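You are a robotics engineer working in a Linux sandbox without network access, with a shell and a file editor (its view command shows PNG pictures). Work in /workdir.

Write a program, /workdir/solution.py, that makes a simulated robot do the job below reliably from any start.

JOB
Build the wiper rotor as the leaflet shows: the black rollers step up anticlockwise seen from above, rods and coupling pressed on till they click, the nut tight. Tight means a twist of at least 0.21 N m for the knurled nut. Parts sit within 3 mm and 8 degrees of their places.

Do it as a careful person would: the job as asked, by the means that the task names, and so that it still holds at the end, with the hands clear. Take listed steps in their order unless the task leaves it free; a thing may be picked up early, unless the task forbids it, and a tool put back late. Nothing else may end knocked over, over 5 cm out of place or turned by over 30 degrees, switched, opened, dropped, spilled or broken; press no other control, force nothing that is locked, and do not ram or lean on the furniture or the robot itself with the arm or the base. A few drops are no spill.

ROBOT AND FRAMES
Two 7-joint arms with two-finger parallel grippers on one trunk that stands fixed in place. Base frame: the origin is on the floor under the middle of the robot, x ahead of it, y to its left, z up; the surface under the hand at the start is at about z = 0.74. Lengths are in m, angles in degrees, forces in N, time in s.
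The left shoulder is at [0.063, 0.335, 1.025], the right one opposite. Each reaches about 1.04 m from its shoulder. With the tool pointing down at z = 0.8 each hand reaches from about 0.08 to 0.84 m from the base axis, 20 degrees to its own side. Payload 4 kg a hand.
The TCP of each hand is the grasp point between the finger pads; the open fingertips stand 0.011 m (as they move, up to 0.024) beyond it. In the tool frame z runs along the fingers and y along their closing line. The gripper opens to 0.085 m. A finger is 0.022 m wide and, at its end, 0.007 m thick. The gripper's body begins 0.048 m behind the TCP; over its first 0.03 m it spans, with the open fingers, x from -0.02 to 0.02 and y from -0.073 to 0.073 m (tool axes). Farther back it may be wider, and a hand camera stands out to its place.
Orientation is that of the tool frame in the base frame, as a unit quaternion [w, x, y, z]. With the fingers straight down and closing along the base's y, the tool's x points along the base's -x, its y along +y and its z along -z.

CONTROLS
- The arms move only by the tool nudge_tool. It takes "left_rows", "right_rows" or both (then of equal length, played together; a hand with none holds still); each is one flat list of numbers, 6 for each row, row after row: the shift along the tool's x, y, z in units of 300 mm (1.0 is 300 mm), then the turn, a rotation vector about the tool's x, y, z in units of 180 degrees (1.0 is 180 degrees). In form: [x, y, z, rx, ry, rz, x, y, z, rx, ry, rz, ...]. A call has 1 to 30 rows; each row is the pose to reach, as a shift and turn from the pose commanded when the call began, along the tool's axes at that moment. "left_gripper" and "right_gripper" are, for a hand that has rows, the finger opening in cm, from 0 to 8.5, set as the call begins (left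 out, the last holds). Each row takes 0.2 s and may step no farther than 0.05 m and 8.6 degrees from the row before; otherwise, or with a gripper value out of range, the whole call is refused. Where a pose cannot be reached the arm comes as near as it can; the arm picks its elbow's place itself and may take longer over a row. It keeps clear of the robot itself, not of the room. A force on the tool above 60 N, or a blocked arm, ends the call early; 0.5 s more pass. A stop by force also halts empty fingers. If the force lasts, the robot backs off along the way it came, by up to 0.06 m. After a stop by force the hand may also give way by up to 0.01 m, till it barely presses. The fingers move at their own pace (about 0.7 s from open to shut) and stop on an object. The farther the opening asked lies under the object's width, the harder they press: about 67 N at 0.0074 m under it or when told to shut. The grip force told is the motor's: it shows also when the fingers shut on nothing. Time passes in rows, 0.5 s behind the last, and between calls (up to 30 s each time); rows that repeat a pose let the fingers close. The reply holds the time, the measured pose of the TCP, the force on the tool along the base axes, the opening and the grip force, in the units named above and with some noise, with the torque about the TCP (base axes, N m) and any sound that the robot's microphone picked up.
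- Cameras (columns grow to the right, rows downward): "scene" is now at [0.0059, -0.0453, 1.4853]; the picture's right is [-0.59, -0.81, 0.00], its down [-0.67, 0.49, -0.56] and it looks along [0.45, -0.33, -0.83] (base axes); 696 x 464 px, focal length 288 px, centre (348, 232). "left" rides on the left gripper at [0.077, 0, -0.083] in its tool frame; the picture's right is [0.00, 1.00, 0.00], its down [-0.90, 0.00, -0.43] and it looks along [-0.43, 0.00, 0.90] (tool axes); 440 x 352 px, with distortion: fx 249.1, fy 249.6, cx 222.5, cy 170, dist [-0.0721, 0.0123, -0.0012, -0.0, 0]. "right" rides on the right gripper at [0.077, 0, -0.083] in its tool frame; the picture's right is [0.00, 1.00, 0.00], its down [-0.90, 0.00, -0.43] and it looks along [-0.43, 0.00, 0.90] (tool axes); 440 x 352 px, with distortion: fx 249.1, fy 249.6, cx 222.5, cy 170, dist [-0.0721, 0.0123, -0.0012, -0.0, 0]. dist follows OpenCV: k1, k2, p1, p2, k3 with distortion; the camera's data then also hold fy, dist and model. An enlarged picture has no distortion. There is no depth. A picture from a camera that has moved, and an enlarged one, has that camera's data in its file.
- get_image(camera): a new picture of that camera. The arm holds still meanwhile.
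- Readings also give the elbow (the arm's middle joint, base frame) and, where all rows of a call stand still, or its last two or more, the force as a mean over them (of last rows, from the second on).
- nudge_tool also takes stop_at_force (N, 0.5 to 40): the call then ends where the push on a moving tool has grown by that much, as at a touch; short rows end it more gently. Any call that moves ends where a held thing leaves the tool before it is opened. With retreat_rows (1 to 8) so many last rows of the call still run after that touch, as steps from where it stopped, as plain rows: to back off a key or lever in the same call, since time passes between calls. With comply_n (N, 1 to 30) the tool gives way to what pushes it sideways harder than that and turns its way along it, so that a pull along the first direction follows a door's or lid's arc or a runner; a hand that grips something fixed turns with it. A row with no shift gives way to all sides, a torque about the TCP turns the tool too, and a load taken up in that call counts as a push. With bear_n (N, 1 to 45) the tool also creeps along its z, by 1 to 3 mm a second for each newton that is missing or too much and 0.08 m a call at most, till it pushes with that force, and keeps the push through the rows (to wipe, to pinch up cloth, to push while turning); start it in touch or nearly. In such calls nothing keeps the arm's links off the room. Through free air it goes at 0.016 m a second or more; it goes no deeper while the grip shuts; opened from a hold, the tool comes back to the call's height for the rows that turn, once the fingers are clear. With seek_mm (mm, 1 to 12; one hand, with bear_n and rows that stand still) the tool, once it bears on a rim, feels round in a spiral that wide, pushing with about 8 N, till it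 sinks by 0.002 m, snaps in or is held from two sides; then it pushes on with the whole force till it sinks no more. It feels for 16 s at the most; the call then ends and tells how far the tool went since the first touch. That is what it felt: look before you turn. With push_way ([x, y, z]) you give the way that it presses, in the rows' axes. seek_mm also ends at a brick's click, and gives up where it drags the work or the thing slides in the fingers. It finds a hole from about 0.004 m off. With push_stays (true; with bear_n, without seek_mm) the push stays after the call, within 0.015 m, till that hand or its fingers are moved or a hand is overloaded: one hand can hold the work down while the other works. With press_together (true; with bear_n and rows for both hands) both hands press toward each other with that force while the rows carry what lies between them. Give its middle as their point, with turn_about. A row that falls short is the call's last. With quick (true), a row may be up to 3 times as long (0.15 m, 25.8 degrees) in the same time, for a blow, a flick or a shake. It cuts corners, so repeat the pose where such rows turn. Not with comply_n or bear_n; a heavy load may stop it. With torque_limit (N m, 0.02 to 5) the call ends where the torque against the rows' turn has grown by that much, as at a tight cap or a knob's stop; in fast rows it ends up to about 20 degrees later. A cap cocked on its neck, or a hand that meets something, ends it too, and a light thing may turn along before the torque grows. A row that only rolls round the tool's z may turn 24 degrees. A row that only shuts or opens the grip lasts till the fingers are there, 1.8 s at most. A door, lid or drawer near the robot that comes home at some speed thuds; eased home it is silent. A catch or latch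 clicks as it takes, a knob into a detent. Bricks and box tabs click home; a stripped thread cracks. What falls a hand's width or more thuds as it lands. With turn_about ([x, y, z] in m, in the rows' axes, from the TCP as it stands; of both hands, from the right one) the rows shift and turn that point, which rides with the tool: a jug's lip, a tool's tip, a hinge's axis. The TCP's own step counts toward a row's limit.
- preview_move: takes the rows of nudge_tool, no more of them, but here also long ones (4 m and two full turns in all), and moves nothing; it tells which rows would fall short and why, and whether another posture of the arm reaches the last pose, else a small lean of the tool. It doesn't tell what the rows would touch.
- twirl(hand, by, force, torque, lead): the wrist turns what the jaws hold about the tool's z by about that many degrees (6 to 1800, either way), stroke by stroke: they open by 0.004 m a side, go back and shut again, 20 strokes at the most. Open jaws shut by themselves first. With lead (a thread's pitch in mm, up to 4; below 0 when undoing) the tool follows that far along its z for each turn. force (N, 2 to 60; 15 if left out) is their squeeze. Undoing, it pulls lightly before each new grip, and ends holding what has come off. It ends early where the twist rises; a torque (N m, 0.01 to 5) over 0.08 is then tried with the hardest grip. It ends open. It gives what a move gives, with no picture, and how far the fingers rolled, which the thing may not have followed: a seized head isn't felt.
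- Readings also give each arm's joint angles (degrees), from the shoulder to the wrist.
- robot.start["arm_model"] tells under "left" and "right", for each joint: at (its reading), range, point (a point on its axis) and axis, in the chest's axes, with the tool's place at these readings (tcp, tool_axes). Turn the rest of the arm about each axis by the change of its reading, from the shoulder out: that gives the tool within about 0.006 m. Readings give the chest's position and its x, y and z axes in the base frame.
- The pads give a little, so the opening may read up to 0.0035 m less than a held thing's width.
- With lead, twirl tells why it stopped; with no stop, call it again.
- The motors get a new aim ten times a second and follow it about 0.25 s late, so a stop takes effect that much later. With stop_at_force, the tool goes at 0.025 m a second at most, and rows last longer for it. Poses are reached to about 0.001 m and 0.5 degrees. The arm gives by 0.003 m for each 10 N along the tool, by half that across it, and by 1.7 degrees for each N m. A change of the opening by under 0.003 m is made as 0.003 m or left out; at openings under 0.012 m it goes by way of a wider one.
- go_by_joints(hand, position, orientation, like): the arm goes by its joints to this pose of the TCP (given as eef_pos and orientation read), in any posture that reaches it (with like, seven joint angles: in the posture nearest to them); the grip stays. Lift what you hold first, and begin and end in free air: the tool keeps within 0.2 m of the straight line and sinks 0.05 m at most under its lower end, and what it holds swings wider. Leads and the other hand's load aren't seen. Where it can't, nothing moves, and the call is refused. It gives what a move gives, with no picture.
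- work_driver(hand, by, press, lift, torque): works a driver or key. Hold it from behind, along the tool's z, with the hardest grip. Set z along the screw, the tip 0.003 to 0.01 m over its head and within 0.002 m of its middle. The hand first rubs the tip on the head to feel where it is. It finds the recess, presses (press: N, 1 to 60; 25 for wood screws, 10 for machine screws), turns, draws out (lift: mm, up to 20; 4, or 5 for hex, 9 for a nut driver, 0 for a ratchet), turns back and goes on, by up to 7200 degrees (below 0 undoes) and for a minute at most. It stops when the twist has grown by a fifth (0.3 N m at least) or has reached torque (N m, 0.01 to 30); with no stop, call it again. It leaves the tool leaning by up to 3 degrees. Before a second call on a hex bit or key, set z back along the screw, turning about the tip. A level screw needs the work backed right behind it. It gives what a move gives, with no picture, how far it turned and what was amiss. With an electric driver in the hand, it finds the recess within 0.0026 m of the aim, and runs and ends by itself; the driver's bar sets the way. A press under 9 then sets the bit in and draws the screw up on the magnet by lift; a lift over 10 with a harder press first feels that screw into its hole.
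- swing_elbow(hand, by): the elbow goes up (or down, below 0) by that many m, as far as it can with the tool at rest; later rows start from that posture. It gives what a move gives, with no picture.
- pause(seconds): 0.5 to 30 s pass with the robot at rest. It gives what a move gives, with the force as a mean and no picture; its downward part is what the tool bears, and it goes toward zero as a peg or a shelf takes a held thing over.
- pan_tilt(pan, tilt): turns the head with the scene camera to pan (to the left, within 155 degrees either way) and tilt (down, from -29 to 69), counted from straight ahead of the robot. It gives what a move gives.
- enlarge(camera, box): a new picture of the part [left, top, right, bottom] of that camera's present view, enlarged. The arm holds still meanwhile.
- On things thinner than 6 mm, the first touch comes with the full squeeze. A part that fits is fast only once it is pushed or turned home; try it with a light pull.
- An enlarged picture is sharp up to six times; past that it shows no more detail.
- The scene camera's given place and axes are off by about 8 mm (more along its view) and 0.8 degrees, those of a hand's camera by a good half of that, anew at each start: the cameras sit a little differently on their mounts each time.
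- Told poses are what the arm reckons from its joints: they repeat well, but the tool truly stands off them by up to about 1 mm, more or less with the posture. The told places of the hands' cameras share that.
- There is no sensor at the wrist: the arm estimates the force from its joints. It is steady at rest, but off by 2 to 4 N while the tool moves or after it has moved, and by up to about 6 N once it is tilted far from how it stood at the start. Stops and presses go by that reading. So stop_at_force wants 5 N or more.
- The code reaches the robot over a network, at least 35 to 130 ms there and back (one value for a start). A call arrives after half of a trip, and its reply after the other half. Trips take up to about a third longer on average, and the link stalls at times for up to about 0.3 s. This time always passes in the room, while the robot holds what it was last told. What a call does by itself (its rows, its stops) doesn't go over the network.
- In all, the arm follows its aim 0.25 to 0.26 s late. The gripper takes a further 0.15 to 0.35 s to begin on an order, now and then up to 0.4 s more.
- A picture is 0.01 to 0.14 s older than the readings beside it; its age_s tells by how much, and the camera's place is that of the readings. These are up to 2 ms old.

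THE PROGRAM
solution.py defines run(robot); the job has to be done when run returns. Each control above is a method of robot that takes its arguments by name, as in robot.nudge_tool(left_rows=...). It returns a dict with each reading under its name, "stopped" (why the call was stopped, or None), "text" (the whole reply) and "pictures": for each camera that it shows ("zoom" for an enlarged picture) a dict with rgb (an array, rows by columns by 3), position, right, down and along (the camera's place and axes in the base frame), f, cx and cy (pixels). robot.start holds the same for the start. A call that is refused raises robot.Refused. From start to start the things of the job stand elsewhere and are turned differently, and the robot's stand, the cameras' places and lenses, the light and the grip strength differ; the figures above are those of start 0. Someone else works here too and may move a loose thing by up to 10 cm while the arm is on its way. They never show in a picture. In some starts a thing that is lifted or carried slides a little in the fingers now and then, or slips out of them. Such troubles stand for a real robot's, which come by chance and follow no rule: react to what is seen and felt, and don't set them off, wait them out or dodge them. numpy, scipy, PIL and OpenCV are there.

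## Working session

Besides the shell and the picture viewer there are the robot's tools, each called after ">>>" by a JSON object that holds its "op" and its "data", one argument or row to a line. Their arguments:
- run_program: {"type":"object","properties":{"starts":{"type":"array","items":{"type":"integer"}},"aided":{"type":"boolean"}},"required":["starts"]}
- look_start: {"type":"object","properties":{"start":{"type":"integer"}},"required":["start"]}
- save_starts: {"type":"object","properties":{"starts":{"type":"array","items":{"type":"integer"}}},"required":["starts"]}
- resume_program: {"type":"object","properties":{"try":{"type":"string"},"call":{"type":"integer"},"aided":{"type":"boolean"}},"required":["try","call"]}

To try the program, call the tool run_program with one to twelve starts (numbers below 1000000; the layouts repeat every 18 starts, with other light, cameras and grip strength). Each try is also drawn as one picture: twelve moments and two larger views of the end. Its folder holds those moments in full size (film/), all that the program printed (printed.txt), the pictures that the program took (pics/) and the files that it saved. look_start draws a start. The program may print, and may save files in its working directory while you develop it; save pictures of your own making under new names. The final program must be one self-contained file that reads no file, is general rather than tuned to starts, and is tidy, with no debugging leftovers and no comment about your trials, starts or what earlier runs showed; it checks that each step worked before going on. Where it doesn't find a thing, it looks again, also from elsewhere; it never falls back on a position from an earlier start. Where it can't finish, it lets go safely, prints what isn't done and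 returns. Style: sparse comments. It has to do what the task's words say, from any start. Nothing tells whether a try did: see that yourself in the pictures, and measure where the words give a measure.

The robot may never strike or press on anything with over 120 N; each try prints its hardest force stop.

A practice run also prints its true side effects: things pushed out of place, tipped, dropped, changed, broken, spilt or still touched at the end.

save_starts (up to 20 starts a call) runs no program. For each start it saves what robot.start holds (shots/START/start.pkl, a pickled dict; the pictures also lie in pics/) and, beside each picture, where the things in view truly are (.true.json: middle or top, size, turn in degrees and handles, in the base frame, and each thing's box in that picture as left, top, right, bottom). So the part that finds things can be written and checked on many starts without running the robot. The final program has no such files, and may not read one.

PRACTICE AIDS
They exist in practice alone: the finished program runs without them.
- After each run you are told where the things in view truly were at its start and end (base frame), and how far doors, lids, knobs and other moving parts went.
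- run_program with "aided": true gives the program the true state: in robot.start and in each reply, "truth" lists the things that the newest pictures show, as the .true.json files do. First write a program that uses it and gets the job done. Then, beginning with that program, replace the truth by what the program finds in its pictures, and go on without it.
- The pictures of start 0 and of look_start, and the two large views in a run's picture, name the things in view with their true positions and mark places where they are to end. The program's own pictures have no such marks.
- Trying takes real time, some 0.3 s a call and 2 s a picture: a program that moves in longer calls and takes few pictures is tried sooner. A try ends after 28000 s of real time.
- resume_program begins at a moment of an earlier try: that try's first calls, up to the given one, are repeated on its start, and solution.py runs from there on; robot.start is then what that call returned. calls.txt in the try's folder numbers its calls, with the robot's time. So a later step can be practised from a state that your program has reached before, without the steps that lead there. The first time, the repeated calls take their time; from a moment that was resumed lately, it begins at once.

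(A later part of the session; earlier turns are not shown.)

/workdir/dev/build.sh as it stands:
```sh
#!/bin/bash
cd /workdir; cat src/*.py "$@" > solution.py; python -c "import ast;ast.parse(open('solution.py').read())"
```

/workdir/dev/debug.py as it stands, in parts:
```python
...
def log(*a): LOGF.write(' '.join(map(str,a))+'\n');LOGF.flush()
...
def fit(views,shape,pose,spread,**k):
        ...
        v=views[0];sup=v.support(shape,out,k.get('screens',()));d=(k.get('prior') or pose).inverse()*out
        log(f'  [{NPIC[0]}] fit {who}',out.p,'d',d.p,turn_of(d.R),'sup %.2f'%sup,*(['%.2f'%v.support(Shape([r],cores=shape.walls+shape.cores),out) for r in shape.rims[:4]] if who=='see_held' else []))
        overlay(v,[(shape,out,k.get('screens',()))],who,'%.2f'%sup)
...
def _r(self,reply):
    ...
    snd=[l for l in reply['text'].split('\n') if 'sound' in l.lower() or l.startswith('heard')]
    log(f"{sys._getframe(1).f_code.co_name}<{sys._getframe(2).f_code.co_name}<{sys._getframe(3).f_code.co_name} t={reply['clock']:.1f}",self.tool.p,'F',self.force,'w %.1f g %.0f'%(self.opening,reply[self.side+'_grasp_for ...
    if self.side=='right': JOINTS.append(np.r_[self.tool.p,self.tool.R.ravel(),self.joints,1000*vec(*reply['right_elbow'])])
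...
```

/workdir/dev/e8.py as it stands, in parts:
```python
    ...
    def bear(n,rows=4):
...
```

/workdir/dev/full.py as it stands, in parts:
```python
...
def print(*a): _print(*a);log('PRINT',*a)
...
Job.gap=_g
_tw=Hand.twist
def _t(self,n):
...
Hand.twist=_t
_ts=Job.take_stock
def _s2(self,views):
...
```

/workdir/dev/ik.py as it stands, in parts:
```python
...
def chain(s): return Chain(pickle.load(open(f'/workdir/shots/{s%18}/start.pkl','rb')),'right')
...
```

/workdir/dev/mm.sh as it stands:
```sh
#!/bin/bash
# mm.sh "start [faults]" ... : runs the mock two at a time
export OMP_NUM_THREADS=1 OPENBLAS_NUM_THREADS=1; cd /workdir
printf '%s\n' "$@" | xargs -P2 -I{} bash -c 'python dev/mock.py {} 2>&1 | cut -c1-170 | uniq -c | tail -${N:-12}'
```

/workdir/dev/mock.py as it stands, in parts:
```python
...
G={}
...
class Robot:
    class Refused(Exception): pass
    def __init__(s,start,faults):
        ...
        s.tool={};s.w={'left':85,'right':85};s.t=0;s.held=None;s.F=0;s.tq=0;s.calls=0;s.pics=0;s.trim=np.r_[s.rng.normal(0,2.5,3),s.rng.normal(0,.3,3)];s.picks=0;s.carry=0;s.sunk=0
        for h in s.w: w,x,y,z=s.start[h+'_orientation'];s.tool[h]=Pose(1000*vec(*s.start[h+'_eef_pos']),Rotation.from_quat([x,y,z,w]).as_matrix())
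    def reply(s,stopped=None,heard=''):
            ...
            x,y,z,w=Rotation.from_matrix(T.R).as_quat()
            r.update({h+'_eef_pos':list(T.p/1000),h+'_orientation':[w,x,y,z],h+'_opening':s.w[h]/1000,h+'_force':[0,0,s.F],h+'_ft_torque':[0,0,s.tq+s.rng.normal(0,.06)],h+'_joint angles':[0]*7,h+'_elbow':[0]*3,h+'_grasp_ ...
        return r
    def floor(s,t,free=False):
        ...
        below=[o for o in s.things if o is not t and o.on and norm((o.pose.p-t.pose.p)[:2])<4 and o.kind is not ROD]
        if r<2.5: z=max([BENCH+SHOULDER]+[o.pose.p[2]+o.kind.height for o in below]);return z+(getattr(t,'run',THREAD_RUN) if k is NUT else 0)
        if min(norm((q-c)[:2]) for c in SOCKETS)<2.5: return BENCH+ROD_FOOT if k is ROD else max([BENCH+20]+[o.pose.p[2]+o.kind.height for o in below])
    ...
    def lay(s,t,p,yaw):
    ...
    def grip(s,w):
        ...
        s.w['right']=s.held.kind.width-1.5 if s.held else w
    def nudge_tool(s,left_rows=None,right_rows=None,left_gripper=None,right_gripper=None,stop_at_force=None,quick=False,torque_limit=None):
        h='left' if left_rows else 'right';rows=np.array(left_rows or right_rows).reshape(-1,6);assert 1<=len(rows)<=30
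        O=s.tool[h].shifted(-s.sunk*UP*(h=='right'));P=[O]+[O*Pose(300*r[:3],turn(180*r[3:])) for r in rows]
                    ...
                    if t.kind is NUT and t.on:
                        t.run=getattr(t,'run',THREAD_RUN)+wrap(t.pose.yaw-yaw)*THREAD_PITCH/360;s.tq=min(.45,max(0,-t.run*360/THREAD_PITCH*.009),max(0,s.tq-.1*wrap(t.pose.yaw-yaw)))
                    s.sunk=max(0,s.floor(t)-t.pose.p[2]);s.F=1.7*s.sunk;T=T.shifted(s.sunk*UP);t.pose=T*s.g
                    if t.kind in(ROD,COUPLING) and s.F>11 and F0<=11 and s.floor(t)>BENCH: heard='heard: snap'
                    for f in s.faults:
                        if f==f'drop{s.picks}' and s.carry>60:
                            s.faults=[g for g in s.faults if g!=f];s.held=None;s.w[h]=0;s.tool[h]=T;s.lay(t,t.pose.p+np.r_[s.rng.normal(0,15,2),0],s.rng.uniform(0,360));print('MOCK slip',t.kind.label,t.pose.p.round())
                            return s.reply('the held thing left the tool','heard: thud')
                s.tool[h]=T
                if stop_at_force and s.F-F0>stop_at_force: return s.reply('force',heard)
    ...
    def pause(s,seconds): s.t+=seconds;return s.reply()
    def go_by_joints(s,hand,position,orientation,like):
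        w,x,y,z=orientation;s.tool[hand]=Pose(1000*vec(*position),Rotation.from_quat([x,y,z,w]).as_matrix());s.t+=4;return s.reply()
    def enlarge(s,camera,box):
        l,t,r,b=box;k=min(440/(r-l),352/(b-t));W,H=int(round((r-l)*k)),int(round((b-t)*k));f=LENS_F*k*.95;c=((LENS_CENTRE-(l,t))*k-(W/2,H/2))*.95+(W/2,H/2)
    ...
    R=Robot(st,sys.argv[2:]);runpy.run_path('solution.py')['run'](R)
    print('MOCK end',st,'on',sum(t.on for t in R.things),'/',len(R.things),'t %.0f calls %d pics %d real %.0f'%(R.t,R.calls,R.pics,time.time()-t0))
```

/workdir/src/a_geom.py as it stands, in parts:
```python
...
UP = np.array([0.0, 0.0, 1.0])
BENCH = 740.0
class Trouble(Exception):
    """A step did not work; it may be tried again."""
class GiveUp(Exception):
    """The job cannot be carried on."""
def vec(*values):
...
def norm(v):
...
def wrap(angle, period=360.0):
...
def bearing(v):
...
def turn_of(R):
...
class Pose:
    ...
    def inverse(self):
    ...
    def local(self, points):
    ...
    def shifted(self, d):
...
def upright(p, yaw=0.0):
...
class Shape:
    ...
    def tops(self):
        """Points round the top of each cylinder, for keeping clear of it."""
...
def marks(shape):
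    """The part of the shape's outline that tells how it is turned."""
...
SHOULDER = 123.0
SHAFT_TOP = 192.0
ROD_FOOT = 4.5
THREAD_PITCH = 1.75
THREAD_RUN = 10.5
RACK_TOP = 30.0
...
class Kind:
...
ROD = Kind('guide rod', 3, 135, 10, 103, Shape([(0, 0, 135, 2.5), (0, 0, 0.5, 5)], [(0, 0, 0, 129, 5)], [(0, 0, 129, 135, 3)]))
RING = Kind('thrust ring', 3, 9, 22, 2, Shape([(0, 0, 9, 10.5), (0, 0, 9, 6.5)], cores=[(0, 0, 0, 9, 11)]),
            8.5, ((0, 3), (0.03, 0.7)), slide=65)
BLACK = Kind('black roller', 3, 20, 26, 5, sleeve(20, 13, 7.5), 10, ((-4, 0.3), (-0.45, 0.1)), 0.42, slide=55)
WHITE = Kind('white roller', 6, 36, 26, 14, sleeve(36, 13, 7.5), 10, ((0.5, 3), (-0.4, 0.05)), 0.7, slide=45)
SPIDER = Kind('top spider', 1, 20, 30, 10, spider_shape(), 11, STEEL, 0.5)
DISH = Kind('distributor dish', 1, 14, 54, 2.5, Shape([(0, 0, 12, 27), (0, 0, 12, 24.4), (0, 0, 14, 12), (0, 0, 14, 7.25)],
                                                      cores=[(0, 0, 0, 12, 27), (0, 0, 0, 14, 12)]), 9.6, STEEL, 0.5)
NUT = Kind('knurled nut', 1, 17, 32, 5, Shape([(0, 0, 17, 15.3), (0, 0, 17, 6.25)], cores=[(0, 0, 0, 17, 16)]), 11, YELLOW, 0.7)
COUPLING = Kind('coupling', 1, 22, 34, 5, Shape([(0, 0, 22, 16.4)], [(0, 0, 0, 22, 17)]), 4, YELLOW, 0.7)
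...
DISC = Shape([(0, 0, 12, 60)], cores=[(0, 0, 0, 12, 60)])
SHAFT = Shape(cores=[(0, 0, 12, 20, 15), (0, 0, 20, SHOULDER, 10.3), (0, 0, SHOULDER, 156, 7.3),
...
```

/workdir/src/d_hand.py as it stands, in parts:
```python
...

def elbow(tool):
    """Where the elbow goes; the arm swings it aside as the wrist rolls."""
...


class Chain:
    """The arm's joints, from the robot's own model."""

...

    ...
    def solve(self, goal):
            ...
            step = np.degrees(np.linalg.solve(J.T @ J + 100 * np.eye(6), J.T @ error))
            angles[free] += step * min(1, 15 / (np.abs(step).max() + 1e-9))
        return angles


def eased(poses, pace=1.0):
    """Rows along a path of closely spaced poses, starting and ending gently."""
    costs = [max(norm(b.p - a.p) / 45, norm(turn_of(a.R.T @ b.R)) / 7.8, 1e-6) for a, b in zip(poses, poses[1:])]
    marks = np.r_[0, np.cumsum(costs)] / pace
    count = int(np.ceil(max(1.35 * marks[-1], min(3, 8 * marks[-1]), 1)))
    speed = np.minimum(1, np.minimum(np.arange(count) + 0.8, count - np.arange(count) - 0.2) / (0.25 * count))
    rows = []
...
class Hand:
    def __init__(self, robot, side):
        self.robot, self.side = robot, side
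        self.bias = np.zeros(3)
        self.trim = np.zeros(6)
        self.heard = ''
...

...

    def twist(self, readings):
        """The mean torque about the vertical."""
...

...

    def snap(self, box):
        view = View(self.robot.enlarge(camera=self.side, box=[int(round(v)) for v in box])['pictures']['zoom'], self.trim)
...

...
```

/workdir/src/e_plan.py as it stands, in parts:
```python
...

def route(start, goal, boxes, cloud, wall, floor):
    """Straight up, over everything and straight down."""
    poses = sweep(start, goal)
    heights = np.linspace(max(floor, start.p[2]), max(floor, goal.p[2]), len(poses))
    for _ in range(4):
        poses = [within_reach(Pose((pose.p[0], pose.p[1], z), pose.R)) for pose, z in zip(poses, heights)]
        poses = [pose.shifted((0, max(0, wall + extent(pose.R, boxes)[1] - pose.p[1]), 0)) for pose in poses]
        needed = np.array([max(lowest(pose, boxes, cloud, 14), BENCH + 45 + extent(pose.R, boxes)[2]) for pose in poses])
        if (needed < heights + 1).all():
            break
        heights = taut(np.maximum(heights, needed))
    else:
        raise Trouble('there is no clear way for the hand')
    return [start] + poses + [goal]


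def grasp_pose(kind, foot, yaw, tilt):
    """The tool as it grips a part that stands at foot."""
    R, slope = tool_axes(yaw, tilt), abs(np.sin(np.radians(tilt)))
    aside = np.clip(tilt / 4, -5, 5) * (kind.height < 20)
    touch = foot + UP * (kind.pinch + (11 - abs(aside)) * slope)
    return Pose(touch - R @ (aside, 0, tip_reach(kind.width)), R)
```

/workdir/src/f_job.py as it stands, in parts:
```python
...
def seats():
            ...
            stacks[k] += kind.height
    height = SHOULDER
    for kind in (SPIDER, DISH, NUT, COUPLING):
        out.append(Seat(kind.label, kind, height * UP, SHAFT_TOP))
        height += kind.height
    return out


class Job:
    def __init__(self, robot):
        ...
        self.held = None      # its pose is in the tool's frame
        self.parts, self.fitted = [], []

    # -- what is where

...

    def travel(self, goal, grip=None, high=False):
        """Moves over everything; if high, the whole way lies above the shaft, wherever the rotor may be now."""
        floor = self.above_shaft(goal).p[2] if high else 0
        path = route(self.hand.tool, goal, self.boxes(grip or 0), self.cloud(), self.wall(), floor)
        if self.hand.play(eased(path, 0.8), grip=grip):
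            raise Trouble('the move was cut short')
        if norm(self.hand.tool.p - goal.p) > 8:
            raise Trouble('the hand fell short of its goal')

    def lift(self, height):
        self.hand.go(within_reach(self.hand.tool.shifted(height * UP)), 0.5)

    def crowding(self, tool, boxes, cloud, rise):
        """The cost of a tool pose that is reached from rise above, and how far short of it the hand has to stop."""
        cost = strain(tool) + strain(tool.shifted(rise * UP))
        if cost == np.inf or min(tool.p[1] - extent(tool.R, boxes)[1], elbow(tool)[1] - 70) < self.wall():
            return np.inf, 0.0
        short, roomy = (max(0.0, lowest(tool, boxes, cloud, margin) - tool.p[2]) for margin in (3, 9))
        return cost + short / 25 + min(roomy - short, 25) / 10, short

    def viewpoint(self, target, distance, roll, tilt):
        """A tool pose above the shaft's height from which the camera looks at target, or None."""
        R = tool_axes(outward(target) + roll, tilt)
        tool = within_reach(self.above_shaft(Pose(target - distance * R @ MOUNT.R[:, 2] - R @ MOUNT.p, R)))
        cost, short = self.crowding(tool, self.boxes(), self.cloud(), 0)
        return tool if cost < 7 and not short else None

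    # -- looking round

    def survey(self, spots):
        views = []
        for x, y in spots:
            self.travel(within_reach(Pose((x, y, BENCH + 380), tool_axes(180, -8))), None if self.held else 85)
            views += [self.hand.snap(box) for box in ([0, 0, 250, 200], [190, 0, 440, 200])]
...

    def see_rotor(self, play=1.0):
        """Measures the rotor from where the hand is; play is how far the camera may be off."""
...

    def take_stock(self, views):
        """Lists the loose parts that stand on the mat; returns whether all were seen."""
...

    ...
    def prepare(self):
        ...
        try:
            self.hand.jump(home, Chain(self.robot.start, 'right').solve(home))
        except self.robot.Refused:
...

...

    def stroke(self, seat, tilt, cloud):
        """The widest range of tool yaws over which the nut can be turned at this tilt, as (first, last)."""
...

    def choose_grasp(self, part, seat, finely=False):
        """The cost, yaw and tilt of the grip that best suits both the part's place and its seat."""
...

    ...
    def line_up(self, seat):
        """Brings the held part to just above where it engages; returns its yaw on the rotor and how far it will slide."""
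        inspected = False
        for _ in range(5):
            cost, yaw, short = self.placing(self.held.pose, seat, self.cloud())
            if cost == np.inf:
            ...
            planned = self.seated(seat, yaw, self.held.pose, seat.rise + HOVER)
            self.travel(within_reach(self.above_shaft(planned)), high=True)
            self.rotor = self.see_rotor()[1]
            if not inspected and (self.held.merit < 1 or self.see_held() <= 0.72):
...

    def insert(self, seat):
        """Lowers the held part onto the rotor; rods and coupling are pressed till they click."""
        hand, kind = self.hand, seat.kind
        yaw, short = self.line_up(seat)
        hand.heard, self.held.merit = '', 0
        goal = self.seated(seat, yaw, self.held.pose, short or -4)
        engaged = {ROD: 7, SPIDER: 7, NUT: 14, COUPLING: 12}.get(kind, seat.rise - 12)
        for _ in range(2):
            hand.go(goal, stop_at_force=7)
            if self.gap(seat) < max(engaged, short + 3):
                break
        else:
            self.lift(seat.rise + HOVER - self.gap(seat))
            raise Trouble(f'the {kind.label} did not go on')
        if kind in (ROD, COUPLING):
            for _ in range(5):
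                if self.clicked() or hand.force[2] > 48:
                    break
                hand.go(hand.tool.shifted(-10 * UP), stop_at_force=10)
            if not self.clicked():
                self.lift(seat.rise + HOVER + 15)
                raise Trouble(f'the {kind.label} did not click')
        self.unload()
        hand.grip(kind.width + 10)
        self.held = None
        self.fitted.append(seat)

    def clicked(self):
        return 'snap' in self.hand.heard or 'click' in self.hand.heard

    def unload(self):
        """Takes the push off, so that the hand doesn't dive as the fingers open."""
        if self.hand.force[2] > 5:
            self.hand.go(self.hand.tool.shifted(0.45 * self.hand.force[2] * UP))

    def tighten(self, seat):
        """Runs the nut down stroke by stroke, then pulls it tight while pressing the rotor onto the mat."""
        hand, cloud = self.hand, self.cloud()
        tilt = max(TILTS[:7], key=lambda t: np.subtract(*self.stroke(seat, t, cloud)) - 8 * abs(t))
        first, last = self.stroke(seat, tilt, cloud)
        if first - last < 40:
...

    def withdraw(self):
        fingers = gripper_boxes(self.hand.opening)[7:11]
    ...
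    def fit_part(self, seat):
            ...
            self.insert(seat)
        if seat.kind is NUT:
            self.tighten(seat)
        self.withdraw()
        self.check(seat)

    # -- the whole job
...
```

View /tmp/m.png

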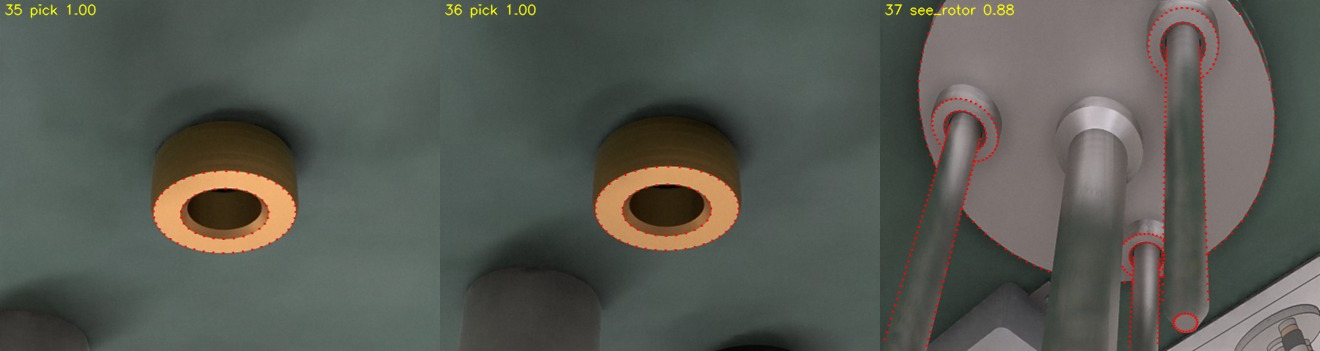

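```bash
cd /workdir && cp -r src src_014 && python - <<'EOF'
import re
def sub(f,a,b,n=1):
    s=open(f).read();assert s.count(a)>=1,(f,a);open(f,'w').write(s.replace(a,b,n))
def between(f,a,b,new):
    s=open(f).read();i=s.index(a);j=s.index(b,i) if b else len(s);open(f,'w').write(s[:i]+new+s[j:])
A,D,E,F='src/a_geom.py','src/d_hand.py','src/e_plan.py','src/f_job.py'
sub(A,"RING = Kind('thrust ring', 3, 9, 22, 2,","RING = Kind('thrust ring', 3, 9, 22, 0.5,")
sub(A,"BLACK = Kind('black roller', 3, 20, 26, 5,","BLACK = Kind('black roller', 3, 20, 26, 3,")
sub(A,"DISH = Kind('distributor dish', 1, 14, 54, 2.5,","DISH = Kind('distributor dish', 1, 14, 54, 1.2,")
sub(A,"ROD_FOOT = 4.5\n","ROD_FOOT = 4.5\nCOUPLING_FOOT = 178.0\n")
between(D,"def elbow(tool):","class Chain:","")
sub(D,"""            angles[free] += step * min(1, 15 / (np.abs(step).max() + 1e-9))
        return angles
""","""            angles[free] += step * min(1, 15 / (np.abs(step).max() + 1e-9))
            if np.abs(step).max() < 0.05:
                break
        return angles

    def swing(self, start, goal):
        \"\"\"The tool's poses as all the joints turn evenly from start to goal.\"\"\"
        count = 2 + int(max(np.abs(goal - start)[:6].max() / 2.5, abs(goal[6] - start[6]) / 8))
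        return [self.forward(angles)[0] for angles in np.linspace(start, goal, count)]
""")
sub(D,"        self.robot, self.side = robot, side\n","        self.robot, self.side = robot, side\n        self.chain = Chain(robot.start, side)\n")
between(D,"    def twist(self, readings):","    def snap(self","""    def bear(self, force, rows=4, **options):
        \"\"\"Presses straight down with that force.\"\"\"
        return self.play([self.tool] * rows, bear_n=force, push_way=[float(v) for v in -UP @ self.tool.R], **options)

    def let_go(self, opening):
        \"\"\"Takes the push off first, so that the hand doesn't dive as the fingers open.\"\"\"
        if self.force[2] > 5:
            self.bear(2, rows=6)
        self.grip(opening)

    def jump(self, goal):
        \"\"\"Goes by the joints, which keeps the elbow up; rows would swing it towards the wall as the wrist rolls.\"\"\"
        x, y, z, w = Rotation.from_matrix(goal.R).as_quat()
        return self.read(self.robot.go_by_joints(
            hand=self.side, position=[float(v) for v in (goal.p - self.bias) / 1000],
            orientation=[float(v) for v in (w, x, y, z)], like=[float(v) for v in self.chain.solve(goal)]))

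""")
between(E,"def route(start","def grasp_pose",'''def route(start, goal, boxes, cloud, wall, floor):
    """Poses from over the start to over the goal that pass above everything."""
    poses = sweep(start, goal)
    heights = np.linspace(max(floor, start.p[2]), max(floor, goal.p[2]), len(poses))
    for _ in range(5):
        poses = [within_reach(Pose((pose.p[0], pose.p[1], z), pose.R)) for pose, z in zip(poses, heights)]
        poses = [pose.shifted((0, max(0, wall + extent(pose.R, boxes)[1] - pose.p[1]), 0)) for pose in poses]
        needed = np.array([max(lowest(pose, boxes, cloud, 18), BENCH + 50 + extent(pose.R, boxes)[2]) for pose in poses])
        if (needed < heights + 1).all():
            return poses
        heights = taut(np.maximum(heights, needed))
    raise Trouble('there is no clear way for the hand')


def longest_leg(hand, poses, boxes, cloud, wall, floor):
    """The index of a pose far along the route that one even turn of the joints reaches clear of everything."""
    def clear(pose):
        _, side, under = extent(pose.R, boxes)
        return pose.p[1] - side > wall - 5 and pose.p[2] > max(floor - 10, BENCH + 41 + under, lowest(pose, boxes, cloud, 9))

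    last = len(poses) - 1
    while last:
        angles = hand.chain.solve(poses[last])
        if abs(angles[0] - hand.joints[0]) < 75 and all(map(clear, hand.chain.swing(hand.joints, angles)[1:-1])):
            break
        last = last * 2 // 3
    return last


''')
sub(E,"aside = np.clip(tilt / 4, -5, 5) * (kind.height < 20)","aside = np.clip(tilt / 2.5, -8, 8) * (kind.height < 15)")

sub(F,"""    height = SHOULDER
    for kind in (SPIDER, DISH, NUT, COUPLING):
        out.append(Seat(kind.label, kind, height * UP, SHAFT_TOP))
        height += kind.height
    return out
""","""    height = SHOULDER
    for kind in (SPIDER, DISH, NUT):
        out.append(Seat(kind.label, kind, height * UP, SHAFT_TOP))
        height += kind.height
    return out + [Seat(COUPLING.label, COUPLING, COUPLING_FOOT * UP, SHAFT_TOP)]
""")
sub(F,"        self.parts, self.fitted = [], []\n","        self.parts, self.fitted = [], []\n        self.wound = 0.0      # how far the nut has been turned\n")
between(F,"    def travel(self","    def lift(self",'''    def travel(self, goal, grip=None, high=False):
        """Up, over everything and down; if high, the whole way lies above the shaft, wherever the rotor may be now."""
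        hand = self.hand
        room = self.boxes(grip or 0), self.cloud(), self.wall(), self.above_shaft(goal).p[2] if high else 0
        first, *poses = route(hand.tool, goal, *room)
        stopped = None
        if norm(first.p - hand.tool.p) > 3 or abs((grip or hand.opening) - hand.opening) > 3:
            stopped = hand.go(first, 0.8, grip=grip)
        while poses and not stopped:
            last = longest_leg(hand, poses, *room)
            try:
                stopped = hand.jump(poses[last])
            except self.robot.Refused:
                stopped = hand.play(eased([hand.tool] + poses[:last + 1], 0.8))
            del poses[:last + 1]
        if not stopped and (norm(goal.p - hand.tool.p) > 3 or norm(turn_of(goal.R.T @ hand.tool.R)) > 2):
            stopped = hand.go(goal, 0.8)
        if stopped:
            raise Trouble('the move was cut short')
        if norm(hand.tool.p - goal.p) > 8:
            raise Trouble('the hand fell short of its goal')

    def carry(self, goal):
        """Keeps the held part low over the mat until it is near the rotor."""
        away = (self.hand.tool.p - self.rotor.p) * (1, 1, 0)
        height = 50 + extent(goal.R, self.boxes())[2]
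        low = Pose(self.rotor.p + away * min(1, 215 / norm(away)) + height * UP, goal.R)
        cost, short = self.crowding(low, self.boxes(), self.cloud(), 0)
        if cost < np.inf and not short:
            self.travel(low)
        self.travel(goal, high=True)

''')
sub(F,"min(tool.p[1] - extent(tool.R, boxes)[1], elbow(tool)[1] - 70) < self.wall()","tool.p[1] - extent(tool.R, boxes)[1] < self.wall()")
between(F,"    def see_rotor(self","    def take_stock",'''    def measure_rotor(self, play, turns):
        """The rotor's pose as seen from where the hand is, or None; play is how far the camera may be off."""
        built, screens = self.built(), self.screens()[1:]
        view = self.hand.look(self.rotor(DISC.tops()), 8 + 3 * play)
        for yaws in turns:
            poses = [self.rotor * upright((0, 0, 0), yaw) for yaw in yaws]
            pose = view.search(built, poses, level_grid(5 + 2 * play, 0.8), 0.8, screens)
            pose = fit([view], built, pose, (3, 3, play, 0, 0, 2), screens=screens)
            if view.support(built, pose, screens) > 0.5 and view.support(marks(built), pose, screens) > 0.4:
                return view, pose
        return None

    def see_rotor(self, play=1.0):
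        sighting = self.measure_rotor(play, ([0], range(-30, 31, 2)))
        if sighting:
            return sighting
        if not self.find_rotor([self.hand.snap([0, 0, *FRAME])]) and not any(self.find_rotor(self.survey(s)) for s in SCANS):
            raise GiveUp('the rotor cannot be found')
        raise Trouble('the rotor is not where it was')

''')
sub(F,"self.hand.jump(home, Chain(self.robot.start, 'right').solve(home))","self.hand.jump(home)")
between(F,"    def stroke(self","    def choose_grasp",'''    def stroke(self, seat):
        """The tilt, first yaw and length of the strokes that turn the nut."""
        foot, boxes, cloud = self.rotor(seat.foot), gripper_boxes(NUT.width + 10), self.cloud()
        yaws, options = outward(foot) + np.arange(150, -151, -10), [(np.inf, 0, 0, 0)]
        for tilt in TILTS[:9]:
            costs = [self.crowding(grasp_pose(NUT, foot, yaw, tilt), boxes, cloud, 35) for yaw in yaws]
            costs = [np.inf if short else cost for cost, short in costs]
            options += [(max(costs[i:i + n + 1]) + abs(tilt) / 6 + 36 / n, tilt, yaws[i], 10 * n)
                        for n in (4, 6, 8, 10, 12) for i in range(len(yaws) - n)]
        if min(options)[0] == np.inf:
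            raise GiveUp('there is no room to turn the nut')
        return min(options)[1:]

''')
sub(F,"""        inspected = False
        for _ in range(5):
""","""        inspected, move = False, self.carry if self.held.merit else functools.partial(self.travel, high=True)
        for _ in range(5):
""") if 0 else None
sub(F,"""            self.travel(within_reach(self.above_shaft(planned)), high=True)
""","""            self.carry(within_reach(self.above_shaft(planned)))
""")
sub(F,"        if cost < np.inf and not short:\n            self.travel(low)","        if cost < np.inf and not short and self.hand.tool.p[2] < low.p[2] + 20:\n            self.travel(low)")
between(F,"    def insert(self","    def withdraw",'''    def insert(self, seat):
        """Lowers the held part onto the rotor; rods and coupling are pressed till they click."""
        hand, kind = self.hand, seat.kind
        yaw, short = self.line_up(seat)
        hand.heard, self.held.merit = '', 0
        goal = self.seated(seat, yaw, self.held.pose, short or -4)
        engaged = max(short + 3, {ROD: 8, SPIDER: 7, NUT: 14, COUPLING: 11}.get(kind, seat.rise - 12))
        for _ in range(2):
            if self.gap(seat) > engaged:
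                hand.go(goal, stop_at_force=7)
        if self.gap(seat) > engaged:
            hand.bear(8, seek_mm=4)
        self.confirm_hold()
        if self.gap(seat) > engaged or kind is ROD and not self.press_home():
            hand.bear(2, rows=6)
            self.lift(seat.rise + HOVER + 10 - self.gap(seat))
            raise Trouble(f'the {kind.label} did not go home')
        hand.let_go(kind.width + 10)
        self.held = None
        self.fitted.append(seat)

    def press_home(self):
        """Presses harder and harder; returns whether it clicked."""
        for force in (14, 21, 28, 36, 45):
            if not self.clicked():
                self.hand.bear(force)
        return self.clicked()

    def clicked(self):
        return 'snap' in self.hand.heard or 'click' in self.hand.heard

    def press_coupling(self, seat):
        """Presses on the coupling's top with the shut fingertips, which cannot slip as the pads may."""
        hand = self.hand
        self.withdraw()
        hand.grip(0)
        corner = vec(11 * np.clip(-10 * hand.tool.R[2, 0], -1, 1), 0, tip_reach(0))
        touch = Pose(self.rotor(seat.foot + COUPLING.height * UP) - hand.tool.R @ corner, hand.tool.R)
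        hand.go(touch.shifted(20 * UP))
        hand.go(touch, stop_at_force=7)
        clicked = self.press_home()
        hand.bear(2, rows=6)
        self.lift(30)
        hand.grip(COUPLING.width + 20)
        if not clicked:
            raise Trouble('the coupling did not click')

    def rotor_follows(self):
        """Whether the rotor has been turned clockwise since it was last measured."""
        sighting = self.measure_rotor(1.0, [range(-30, 5, 2)])
        if sighting is None or wrap(sighting[1].yaw - self.rotor.yaw) > -3.5:
            return False
        self.rotor = sighting[1]
        return True

    def tighten(self, seat):
        """Turns the nut stroke by stroke till it takes the rotor, pressed onto the mat, along or the pads slip on it."""
        hand = self.hand
        tilt, first, length = self.stroke(seat)

        def at(yaw):
            height = max(0.0, THREAD_RUN - self.wound * THREAD_PITCH / 360)
            return grasp_pose(NUT, self.rotor(seat.foot + height * UP), yaw, tilt)

        def screw(by, push=0.0):
            start, yaw = self.wound, bearing(hand.tool.R[:, 1]) - 90
            origin, rows = hand.tool * at(yaw).inverse(), []
            for angle in np.linspace(0, by, int(np.ceil(by / 8)) + 1)[1:]:
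                self.wound = start + angle
                rows.append((origin * at(yaw - angle)).shifted(-push * UP))
            if hand.play(rows):
                raise Trouble('a stroke on the nut was cut short')
            return hand.torque[2]

        self.withdraw()
        self.travel(at(first).shifted(35 * UP), grip=NUT.width + 10)
        self.rotor = self.see_rotor()[1]
        free, twists, twist = [], [], None
        while twist is None:
            if self.wound > THREAD_RUN * 360 / THREAD_PITCH + 1500:
                raise GiveUp('the nut does not come tight')
            hand.play(eased(sweep(hand.tool, at(first))))
            hand.grip(0)
            if abs(hand.opening - NUT.width) > 4:
                hand.grip(NUT.width + 10)
                raise Trouble('the fingers did not close on the nut')
            near = self.wound + length > THREAD_RUN * 360 / THREAD_PITCH - 250
            if near:
                hand.bear(11)
            for by in [20] * (length // 20) if near else [length]:
                (twists if near else free).append(screw(by, 0 if near else 2))
                rest = np.mean(free or [0])
                if self.rotor_follows():
                    pulls = [screw(2) for _ in range(4)]
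                    twist = np.mean(pulls) - rest if self.rotor_follows() else None
                elif len(twists) > 8 and np.mean(twists[-8:]) - rest > 1.1 * TIGHT:
                    twist = np.mean(twists[-8:]) - rest
                if twist is not None:
                    break
            hand.let_go(NUT.width + 10)
        print(f'The nut took a twist of about {twist:.2f} N m.')

''')
sub(F,"""        if seat.kind is NUT:
            self.tighten(seat)
""","""        if seat.kind is NUT:
            self.tighten(seat)
        if seat.kind is COUPLING:
            self.press_coupling(seat)
""")
s=open('dev/debug.py').read()
i=s.index('_tw=Hand.twist');j=s.index('_ts=Job.take_stock')
s=s[:i]+'''_rf=Job.rotor_follows
def _f(self):
    y=self.rotor.yaw;r=_rf(self);log('  follows',r,'wound %.0f'%self.wound,'tq %.2f'%self.hand.torque[2],'yaw %.1f'%self.rotor.yaw,self.hand.joints);return r
Job.rotor_follows=_f
_sk=Job.stroke
def _k(self,seat):
    r=_sk(self,seat);log('  stroke',r);return r
Job.stroke=_k
'''+s[j:]
s=s.replace("out.p,'d',d.p,turn_of(d.R)","out.p,'y %.1f'%out.yaw,'d',d.p,turn_of(d.R)").replace("(s or '')[15:75],*snd)","(s or '')[15:75],*snd,*([self.joints.round().astype(int)] if sys._getframe(1).f_code.co_name=='jump' else []))")
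open('dev/debug.py','w').write(s)

# mock
s=open('dev/mock.py').read()
s=s.replace("h+'_joint angles':[0]*7","h+'_joint angles':list(s.q)")
s=s.replace("        for h in s.w: w,x,y,z=","        s.C=Chain(s.start,'right');s.q=vec(*s.start['right_joint angles']);s.hits=set()\n        for h in s.w: w,x,y,z=")
s=s.replace("return z+(getattr(t,'run',THREAD_RUN) if k is NUT else 0)","return z+(max(0,getattr(t,'run',THREAD_RUN)) if k is NUT else 4 if k is COUPLING else 0)")
s=s.replace("quick=False,torque_limit=None):\n","quick=False,torque_limit=None,bear_n=None,push_way=None,seek_mm=None):\n        if bear_n:\n            s.F=bear_n;s.sunk=bear_n/1.2;s.t+=1.4;return s.reply(None,'heard: snap' if bear_n>(20 if not s.held else 13) else '')\n")
s=s.replace("s.F=1.7*s.sunk","s.F=1.2*s.sunk")
s=s.replace("""                        t.run=getattr(t,'run',THREAD_RUN)+wrap(t.pose.yaw-yaw)*THREAD_PITCH/360;s.tq=min(.45,max(0,-t.run*360/THREAD_PITCH*.009),max(0,s.tq-.1*wrap(t.pose.yaw-yaw)))
""","""                        t.run=getattr(t,'run',THREAD_RUN)+wrap(t.pose.yaw-yaw)*THREAD_PITCH/360;over=-t.run*360/THREAD_PITCH-35
                        if over>0:
                            t.run+=over*THREAD_PITCH/360
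                            if 'weak' not in s.faults:
                                M=upright(s.rotor.p,-over)*Pose(-s.rotor.p);s.rotor=M*s.rotor
                                for o in s.things:
                                    if o.on and o is not t: o.pose=M*o.pose
                        s.tq=min(max(0,-t.run*360/THREAD_PITCH*.009),max(0,s.tq-.1*wrap(t.pose.yaw-yaw)))
""")
s=s.replace("s.rng.normal(0,.06)","s.rng.normal(0,.12)")
s=s.replace("                s.tool[h]=T\n                if stop","                s.tool[h]=T\n                if k==n: s.track(T)\n                if stop")
i=s.index("    def go_by_joints");j=s.index("    def enlarge")
s=s[:i]+'''    def track(s,G):
        for _ in range(3):
            T,P,A=s.C.forward(s.q);e=np.r_[(G.p-T.p)/1000,np.radians(turn_of(G.R@T.R.T))]
            s.q=s.q+np.degrees(np.linalg.pinv(np.vstack([np.cross(A,T.p-P).T/1000,A.T]),1e-3)@e)
        s.watch(G,P)
    def watch(s,T,P):
        def once(*a):
            if a[0] not in s.hits: print('MOCK',*a,'t',round(s.t))
            s.hits.add(a[0])
        if (abs(s.q)>[175,126,175,145,175,117,175]).any(): once('limit',s.q.round())
        if P[3,1]-62<s.rack.p[1]-250: once('elbow at wall',P[3].round())
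        B=gripper_boxes(s.w['right'])
        if T.p[1]-extent(T.R,B)[1]<s.rack.p[1]-250: once('hand at wall',T.p.round())
        if T.p[2]-extent(T.R,B)[2]<BENCH-1: once('hand in mat',T.p.round())
        for name,X in [(t.kind.label,t.pose(t.kind.hull)) for t in s.things if t is not s.held]+[('furniture',s.rack(FURNITURE)),('shaft',s.rotor((DISC+SHAFT).tops()))]:
            q=T.local(X)[:,None]
            if ((q>B[:,0]+1.5)&(q<B[:,1]-1.5)).all(-1).any(): once('touch '+name,T.p.round())
    def go_by_joints(s,hand,position,orientation,like):
        w,x,y,z=orientation;G=Pose(1000*vec(*position),Rotation.from_quat([x,y,z,w]).as_matrix());q0,q1=s.q,vec(*like)
        E=s.C.forward(q1)[0]
        if norm(E.p-G.p)>3 or norm(turn_of(E.R.T@G.R))>1 or (abs(q1)>[175,126,175,145,175,117,175]).any(): print('MOCK jump refused',G.p.round(),q1.round(),norm(E.p-G.p));raise s.Refused('joints')
        s.t+=.8+abs(q1-q0).max()/20;s.jumps=getattr(s,'jumps',0)+1
        for s.q in np.linspace(q0,q1,12)[1:]:
            T,P,_=s.C.forward(s.q);s.watch(T,P);s.carry+=norm((T.p-s.tool[hand].p)[:2]);s.tool[hand]=T
            if s.held:
                s.held.pose=T*s.g
                if s.slips(): return s.reply('the held thing left the tool','heard: thud')
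        s.tool[hand]=G
        if s.held: s.held.pose=G*s.g
        return s.reply()
    def slips(s):
        t=s.held
        for f in s.faults:
            if f==f'drop{s.picks}' and s.carry>60:
                s.faults=[g for g in s.faults if g!=f];s.held=None;s.w['right']=0;s.lay(t,t.pose.p+np.r_[s.rng.normal(0,15,2),0],s.rng.uniform(0,360));print('MOCK slip',t.kind.label,t.pose.p.round())
                return True
'''+s[j:]
i=s.index("                    for f in s.faults:\n                        if f==f'drop");j=s.index("                s.tool[h]=T\n                if k==n")
s=s[:i]+"                    if s.slips(): s.tool[h]=T;return s.reply('the held thing left the tool','heard: thud')\n"+s[j:]
s=s.replace("t %.0f calls %d pics %d real %.0f'%(R.t,","t %.0f jumps %d calls %d pics %d real %.0f'%(R.t,R.jumps,")
open('dev/mock.py','w').write(s)
EOF
dev/build.sh dev/debug.py dev/full.py && time dev/mm.sh 0 1 '15 weak' 8
```

```text
      1 Traceback (most recent call last):
      1   File "/workdir/dev/mock.py", line 138, in <module>
      1     R=Robot(st,sys.argv[2:]);runpy.run_path('solution.py')['run'](R)
      1                              ~~~~~~~~~~~~~~^^^^^^^^^^^^^^^
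      1   File "<frozen runpy>", line 294, in run_path
      1   File "<frozen runpy>", line 98, in _run_module_code
      1   File "<frozen runpy>", line 88, in _run_code
      1   File "solution.py", line 1437, in <module>
      1     _tw=Hand.twist
      1         ^^^^^^^^^^
      1 AttributeError: type object 'Hand' has no attribute 'twist'
      1 Traceback (most recent call last):
      1   File "/workdir/dev/mock.py", line 138, in <module>
      1     R=Robot(st,sys.argv[2:]);runpy.run_path('solution.py')['run'](R)
      1                              ~~~~~~~~~~~~~~^^^^^^^^^^^^^^^
      1   File "<frozen runpy>", line 294, in run_path
      1   File "<frozen runpy>", line 98, in _run_module_code
      1   File "<frozen runpy>", line 88, in _run_code
      1   File "solution.py", line 1437, in <module>
      1     _tw=Hand.twist
      1         ^^^^^^^^^^
      1 AttributeError: type object 'Hand' has no attribute 'twist'
      1 Traceback (most recent call last):
      1   File "/workdir/dev/mock.py", line 138, in <module>
      1     R=Robot(st,sys.argv[2:]);runpy.run_path('solution.py')['run'](R)
      1                              ~~~~~~~~~~~~~~^^^^^^^^^^^^^^^
      1   File "<frozen runpy>", line 294, in run_path
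      1   File "<frozen runpy>", line 98, in _run_module_code
      1   File "<frozen runpy>", line 88, in _run_code
      1   File "solution.py", line 1437, in <module>
      1     _tw=Hand.twist
      1         ^^^^^^^^^^
      1 AttributeError: type object 'Hand' has no attribute 'twist'
      1 Traceback (most recent call last):
      1   File "/workdir/dev/mock.py", line 138, in <module>
      1     R=Robot(st,sys.argv[2:]);runpy.run_path('solution.py')['run'](R)
      1                              ~~~~~~~~~~~~~~^^^^^^^^^^^^^^^
      1   File "<frozen runpy>", line 294, in run_path
      1   File "<frozen runpy>", line 98, in _run_module_code
      1   File "<frozen runpy>", line 88, in _run_code
      1   File "solution.py", line 1437, in <module>
      1     _tw=Hand.twist
      1         ^^^^^^^^^^
      1 AttributeError: type object 'Hand' has no attribute 'twist'Traceback (most recent call last):
  File "<stdin>", line 277, in <module>
ValueError: substring not found

real	0m0.862s
user	0m1.259s
sys	0m0.196s
```

```bash
cd /workdir && python - <<'EOF'
s=open('dev/full.py').read()
i=s.index('_tw=Hand.twist');j=s.index('_ts=Job.take_stock')
s=s[:i]+'''_rf=Job.rotor_follows
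def _f(self):
    y=self.rotor.yaw;r=_rf(self);log('  follows',r,'wound %.0f'%self.wound,'tq %.2f'%self.hand.torque[2],'yaw %.1f'%self.rotor.yaw,self.hand.joints);return r
Job.rotor_follows=_f
_sk=Job.stroke
def _k(self,seat):
    r=_sk(self,seat);log('  stroke',r);return r
Job.stroke=_k
'''+s[j:]
open('dev/full.py','w').write(s)
s=open('dev/debug.py').read()
s=s.replace("out.p,'d',d.p,turn_of(d.R)","out.p,'y %.1f'%out.yaw,'d',d.p,turn_of(d.R)").replace("(s or '')[15:75],*snd)","(s or '')[15:75],*snd,*([self.joints.round().astype(int)] if sys._getframe(1).f_code.co_name=='jump' else []))")
open('dev/debug.py','w').write(s)

s=open('dev/mock.py').read()
s=s.replace("h+'_joint angles':[0]*7","h+'_joint angles':list(s.q)")
s=s.replace("        for h in s.w: w,x,y,z=","        s.C=Chain(s.start,'right');s.q=vec(*s.start['right_joint angles']);s.hits=set()\n        for h in s.w: w,x,y,z=")
s=s.replace("return z+(getattr(t,'run',THREAD_RUN) if k is NUT else 0)","return z+(max(0,getattr(t,'run',THREAD_RUN)) if k is NUT else 4 if k is COUPLING else 0)")
s=s.replace("quick=False,torque_limit=None):\n","quick=False,torque_limit=None,bear_n=None,push_way=None,seek_mm=None):\n        if bear_n:\n            s.F=bear_n;s.sunk=bear_n/1.2*bool(s.held);s.t+=1.4;return s.reply(None,'heard: snap' if bear_n>(20 if not s.held else 13) else '')\n")
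s=s.replace("s.F=1.7*s.sunk","s.F=1.2*s.sunk")
s=s.replace("""                        t.run=getattr(t,'run',THREAD_RUN)+wrap(t.pose.yaw-yaw)*THREAD_PITCH/360;s.tq=min(.45,max(0,-t.run*360/THREAD_PITCH*.009),max(0,s.tq-.1*wrap(t.pose.yaw-yaw)))
""","""                        t.run=getattr(t,'run',THREAD_RUN)+wrap(t.pose.yaw-yaw)*THREAD_PITCH/360;over=-t.run*360/THREAD_PITCH-35
                        if over>0:
                            t.run+=over*THREAD_PITCH/360
                            if 'weak' not in s.faults:
                                M=upright(s.rotor.p,-over)*Pose(-s.rotor.p);s.rotor=M*s.rotor
                                for o in s.things:
                                    if o.on and o is not t: o.pose=M*o.pose
                        s.tq=min(max(0,-t.run*360/THREAD_PITCH*.009),max(0,s.tq-.1*wrap(t.pose.yaw-yaw)))
""")
s=s.replace("s.rng.normal(0,.06)","s.rng.normal(0,.12)")
s=s.replace("                s.tool[h]=T\n                if stop","                s.tool[h]=T\n                if k==n: s.track(T)\n                if stop")
i=s.index("    def go_by_joints");j=s.index("    def enlarge")
s=s[:i]+'''    def track(s,G):
        for _ in range(3):
            T,P,A=s.C.forward(s.q);e=np.r_[(G.p-T.p)/1000,np.radians(turn_of(G.R@T.R.T))]
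            s.q=s.q+np.degrees(np.linalg.pinv(np.vstack([np.cross(A,T.p-P).T/1000,A.T]),1e-3)@e)
        s.watch(G,P)
    def watch(s,T,P):
        def once(*a):
            if a[0] not in s.hits: print('MOCK',*a,'t',round(s.t))
            s.hits.add(a[0])
        if (abs(s.q)>[175,126,175,145,175,117,175]).any(): once('limit',s.q.round())
        if P[3,1]-62<s.rack.p[1]-250: once('elbow at wall',P[3].round())
        B=gripper_boxes(s.w['right'])
        if T.p[1]-extent(T.R,B)[1]<s.rack.p[1]-250: once('hand at wall',T.p.round())
        if T.p[2]-extent(T.R,B)[2]<BENCH-1: once('hand in mat',T.p.round())
        for name,X in [(t.kind.label,t.pose(t.kind.hull)) for t in s.things if t is not s.held]+[('furniture',s.rack(FURNITURE)),('shaft',s.rotor((DISC+SHAFT).tops()))]:
            q=T.local(X)[:,None]
            if ((q>B[:,0]+1.5)&(q<B[:,1]-1.5)).all(-1).any(): once('touch '+name,T.p.round())
    def go_by_joints(s,hand,position,orientation,like):
        w,x,y,z=orientation;G=Pose(1000*vec(*position),Rotation.from_quat([x,y,z,w]).as_matrix());q0,q1=s.q,vec(*like)
        E=s.C.forward(q1)[0]
        if norm(E.p-G.p)>3 or norm(turn_of(E.R.T@G.R))>1 or (abs(q1)>[175,126,175,145,175,117,175]).any(): print('MOCK jump refused',G.p.round(),q1.round(),norm(E.p-G.p));raise s.Refused('joints')
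        s.t+=.8+abs(q1-q0).max()/20;s.jumps=getattr(s,'jumps',0)+1
        for s.q in np.linspace(q0,q1,12)[1:]:
            T,P,_=s.C.forward(s.q);s.watch(T,P);s.carry+=norm((T.p-s.tool[hand].p)[:2]);s.tool[hand]=T
            if s.held:
                s.held.pose=T*s.g
                if s.slips(): return s.reply('the held thing left the tool','heard: thud')
        s.tool[hand]=G
        if s.held: s.held.pose=G*s.g
        return s.reply()
    def slips(s):
        t=s.held
        for f in s.faults:
            if f==f'drop{s.picks}' and s.carry>60:
                s.faults=[g for g in s.faults if g!=f];s.held=None;s.w['right']=0;s.lay(t,t.pose.p+np.r_[s.rng.normal(0,15,2),0],s.rng.uniform(0,360));print('MOCK slip',t.kind.label,t.pose.p.round())
                return True
'''+s[j:]
i=s.index("                    for f in s.faults:\n                        if f==f'drop");j=s.index("                s.tool[h]=T\n                if k==n")
s=s[:i]+"                    if s.slips(): s.tool[h]=T;return s.reply('the held thing left the tool','heard: thud')\n"+s[j:]
s=s.replace("t %.0f calls %d pics %d real %.0f'%(R.t,","t %.0f jumps %d calls %d pics %d real %.0f'%(R.t,R.jumps,")
open('dev/mock.py','w').write(s)
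EOF
dev/build.sh dev/debug.py dev/full.py && time dev/mm.sh 0 1 '15 weak' 8
```

```text
      1 The nut took a twist of about 0.32 N m.
      1 The rotor is built.
      1 MOCK end 0 on 19 / 19 t 794 jumps 87 calls 433 pics 124 real 73
      1 The nut took a twist of about 0.25 N m.
      1 The rotor is built.
      1 MOCK end 1 on 19 / 19 t 850 jumps 95 calls 456 pics 123 real 81
      1 The nut took a twist of about 0.25 N m.
      1 The rotor is built.
      1 MOCK end 15 on 19 / 19 t 796 jumps 80 calls 431 pics 129 real 80
      1 The nut took a twist of about 0.32 N m.
      1 The rotor is built.
      1 MOCK end 8 on 19 / 19 t 800 jumps 86 calls 442 pics 124 real 81
real	2m42.481s
user	5m10.989s
sys	0m2.031s
```

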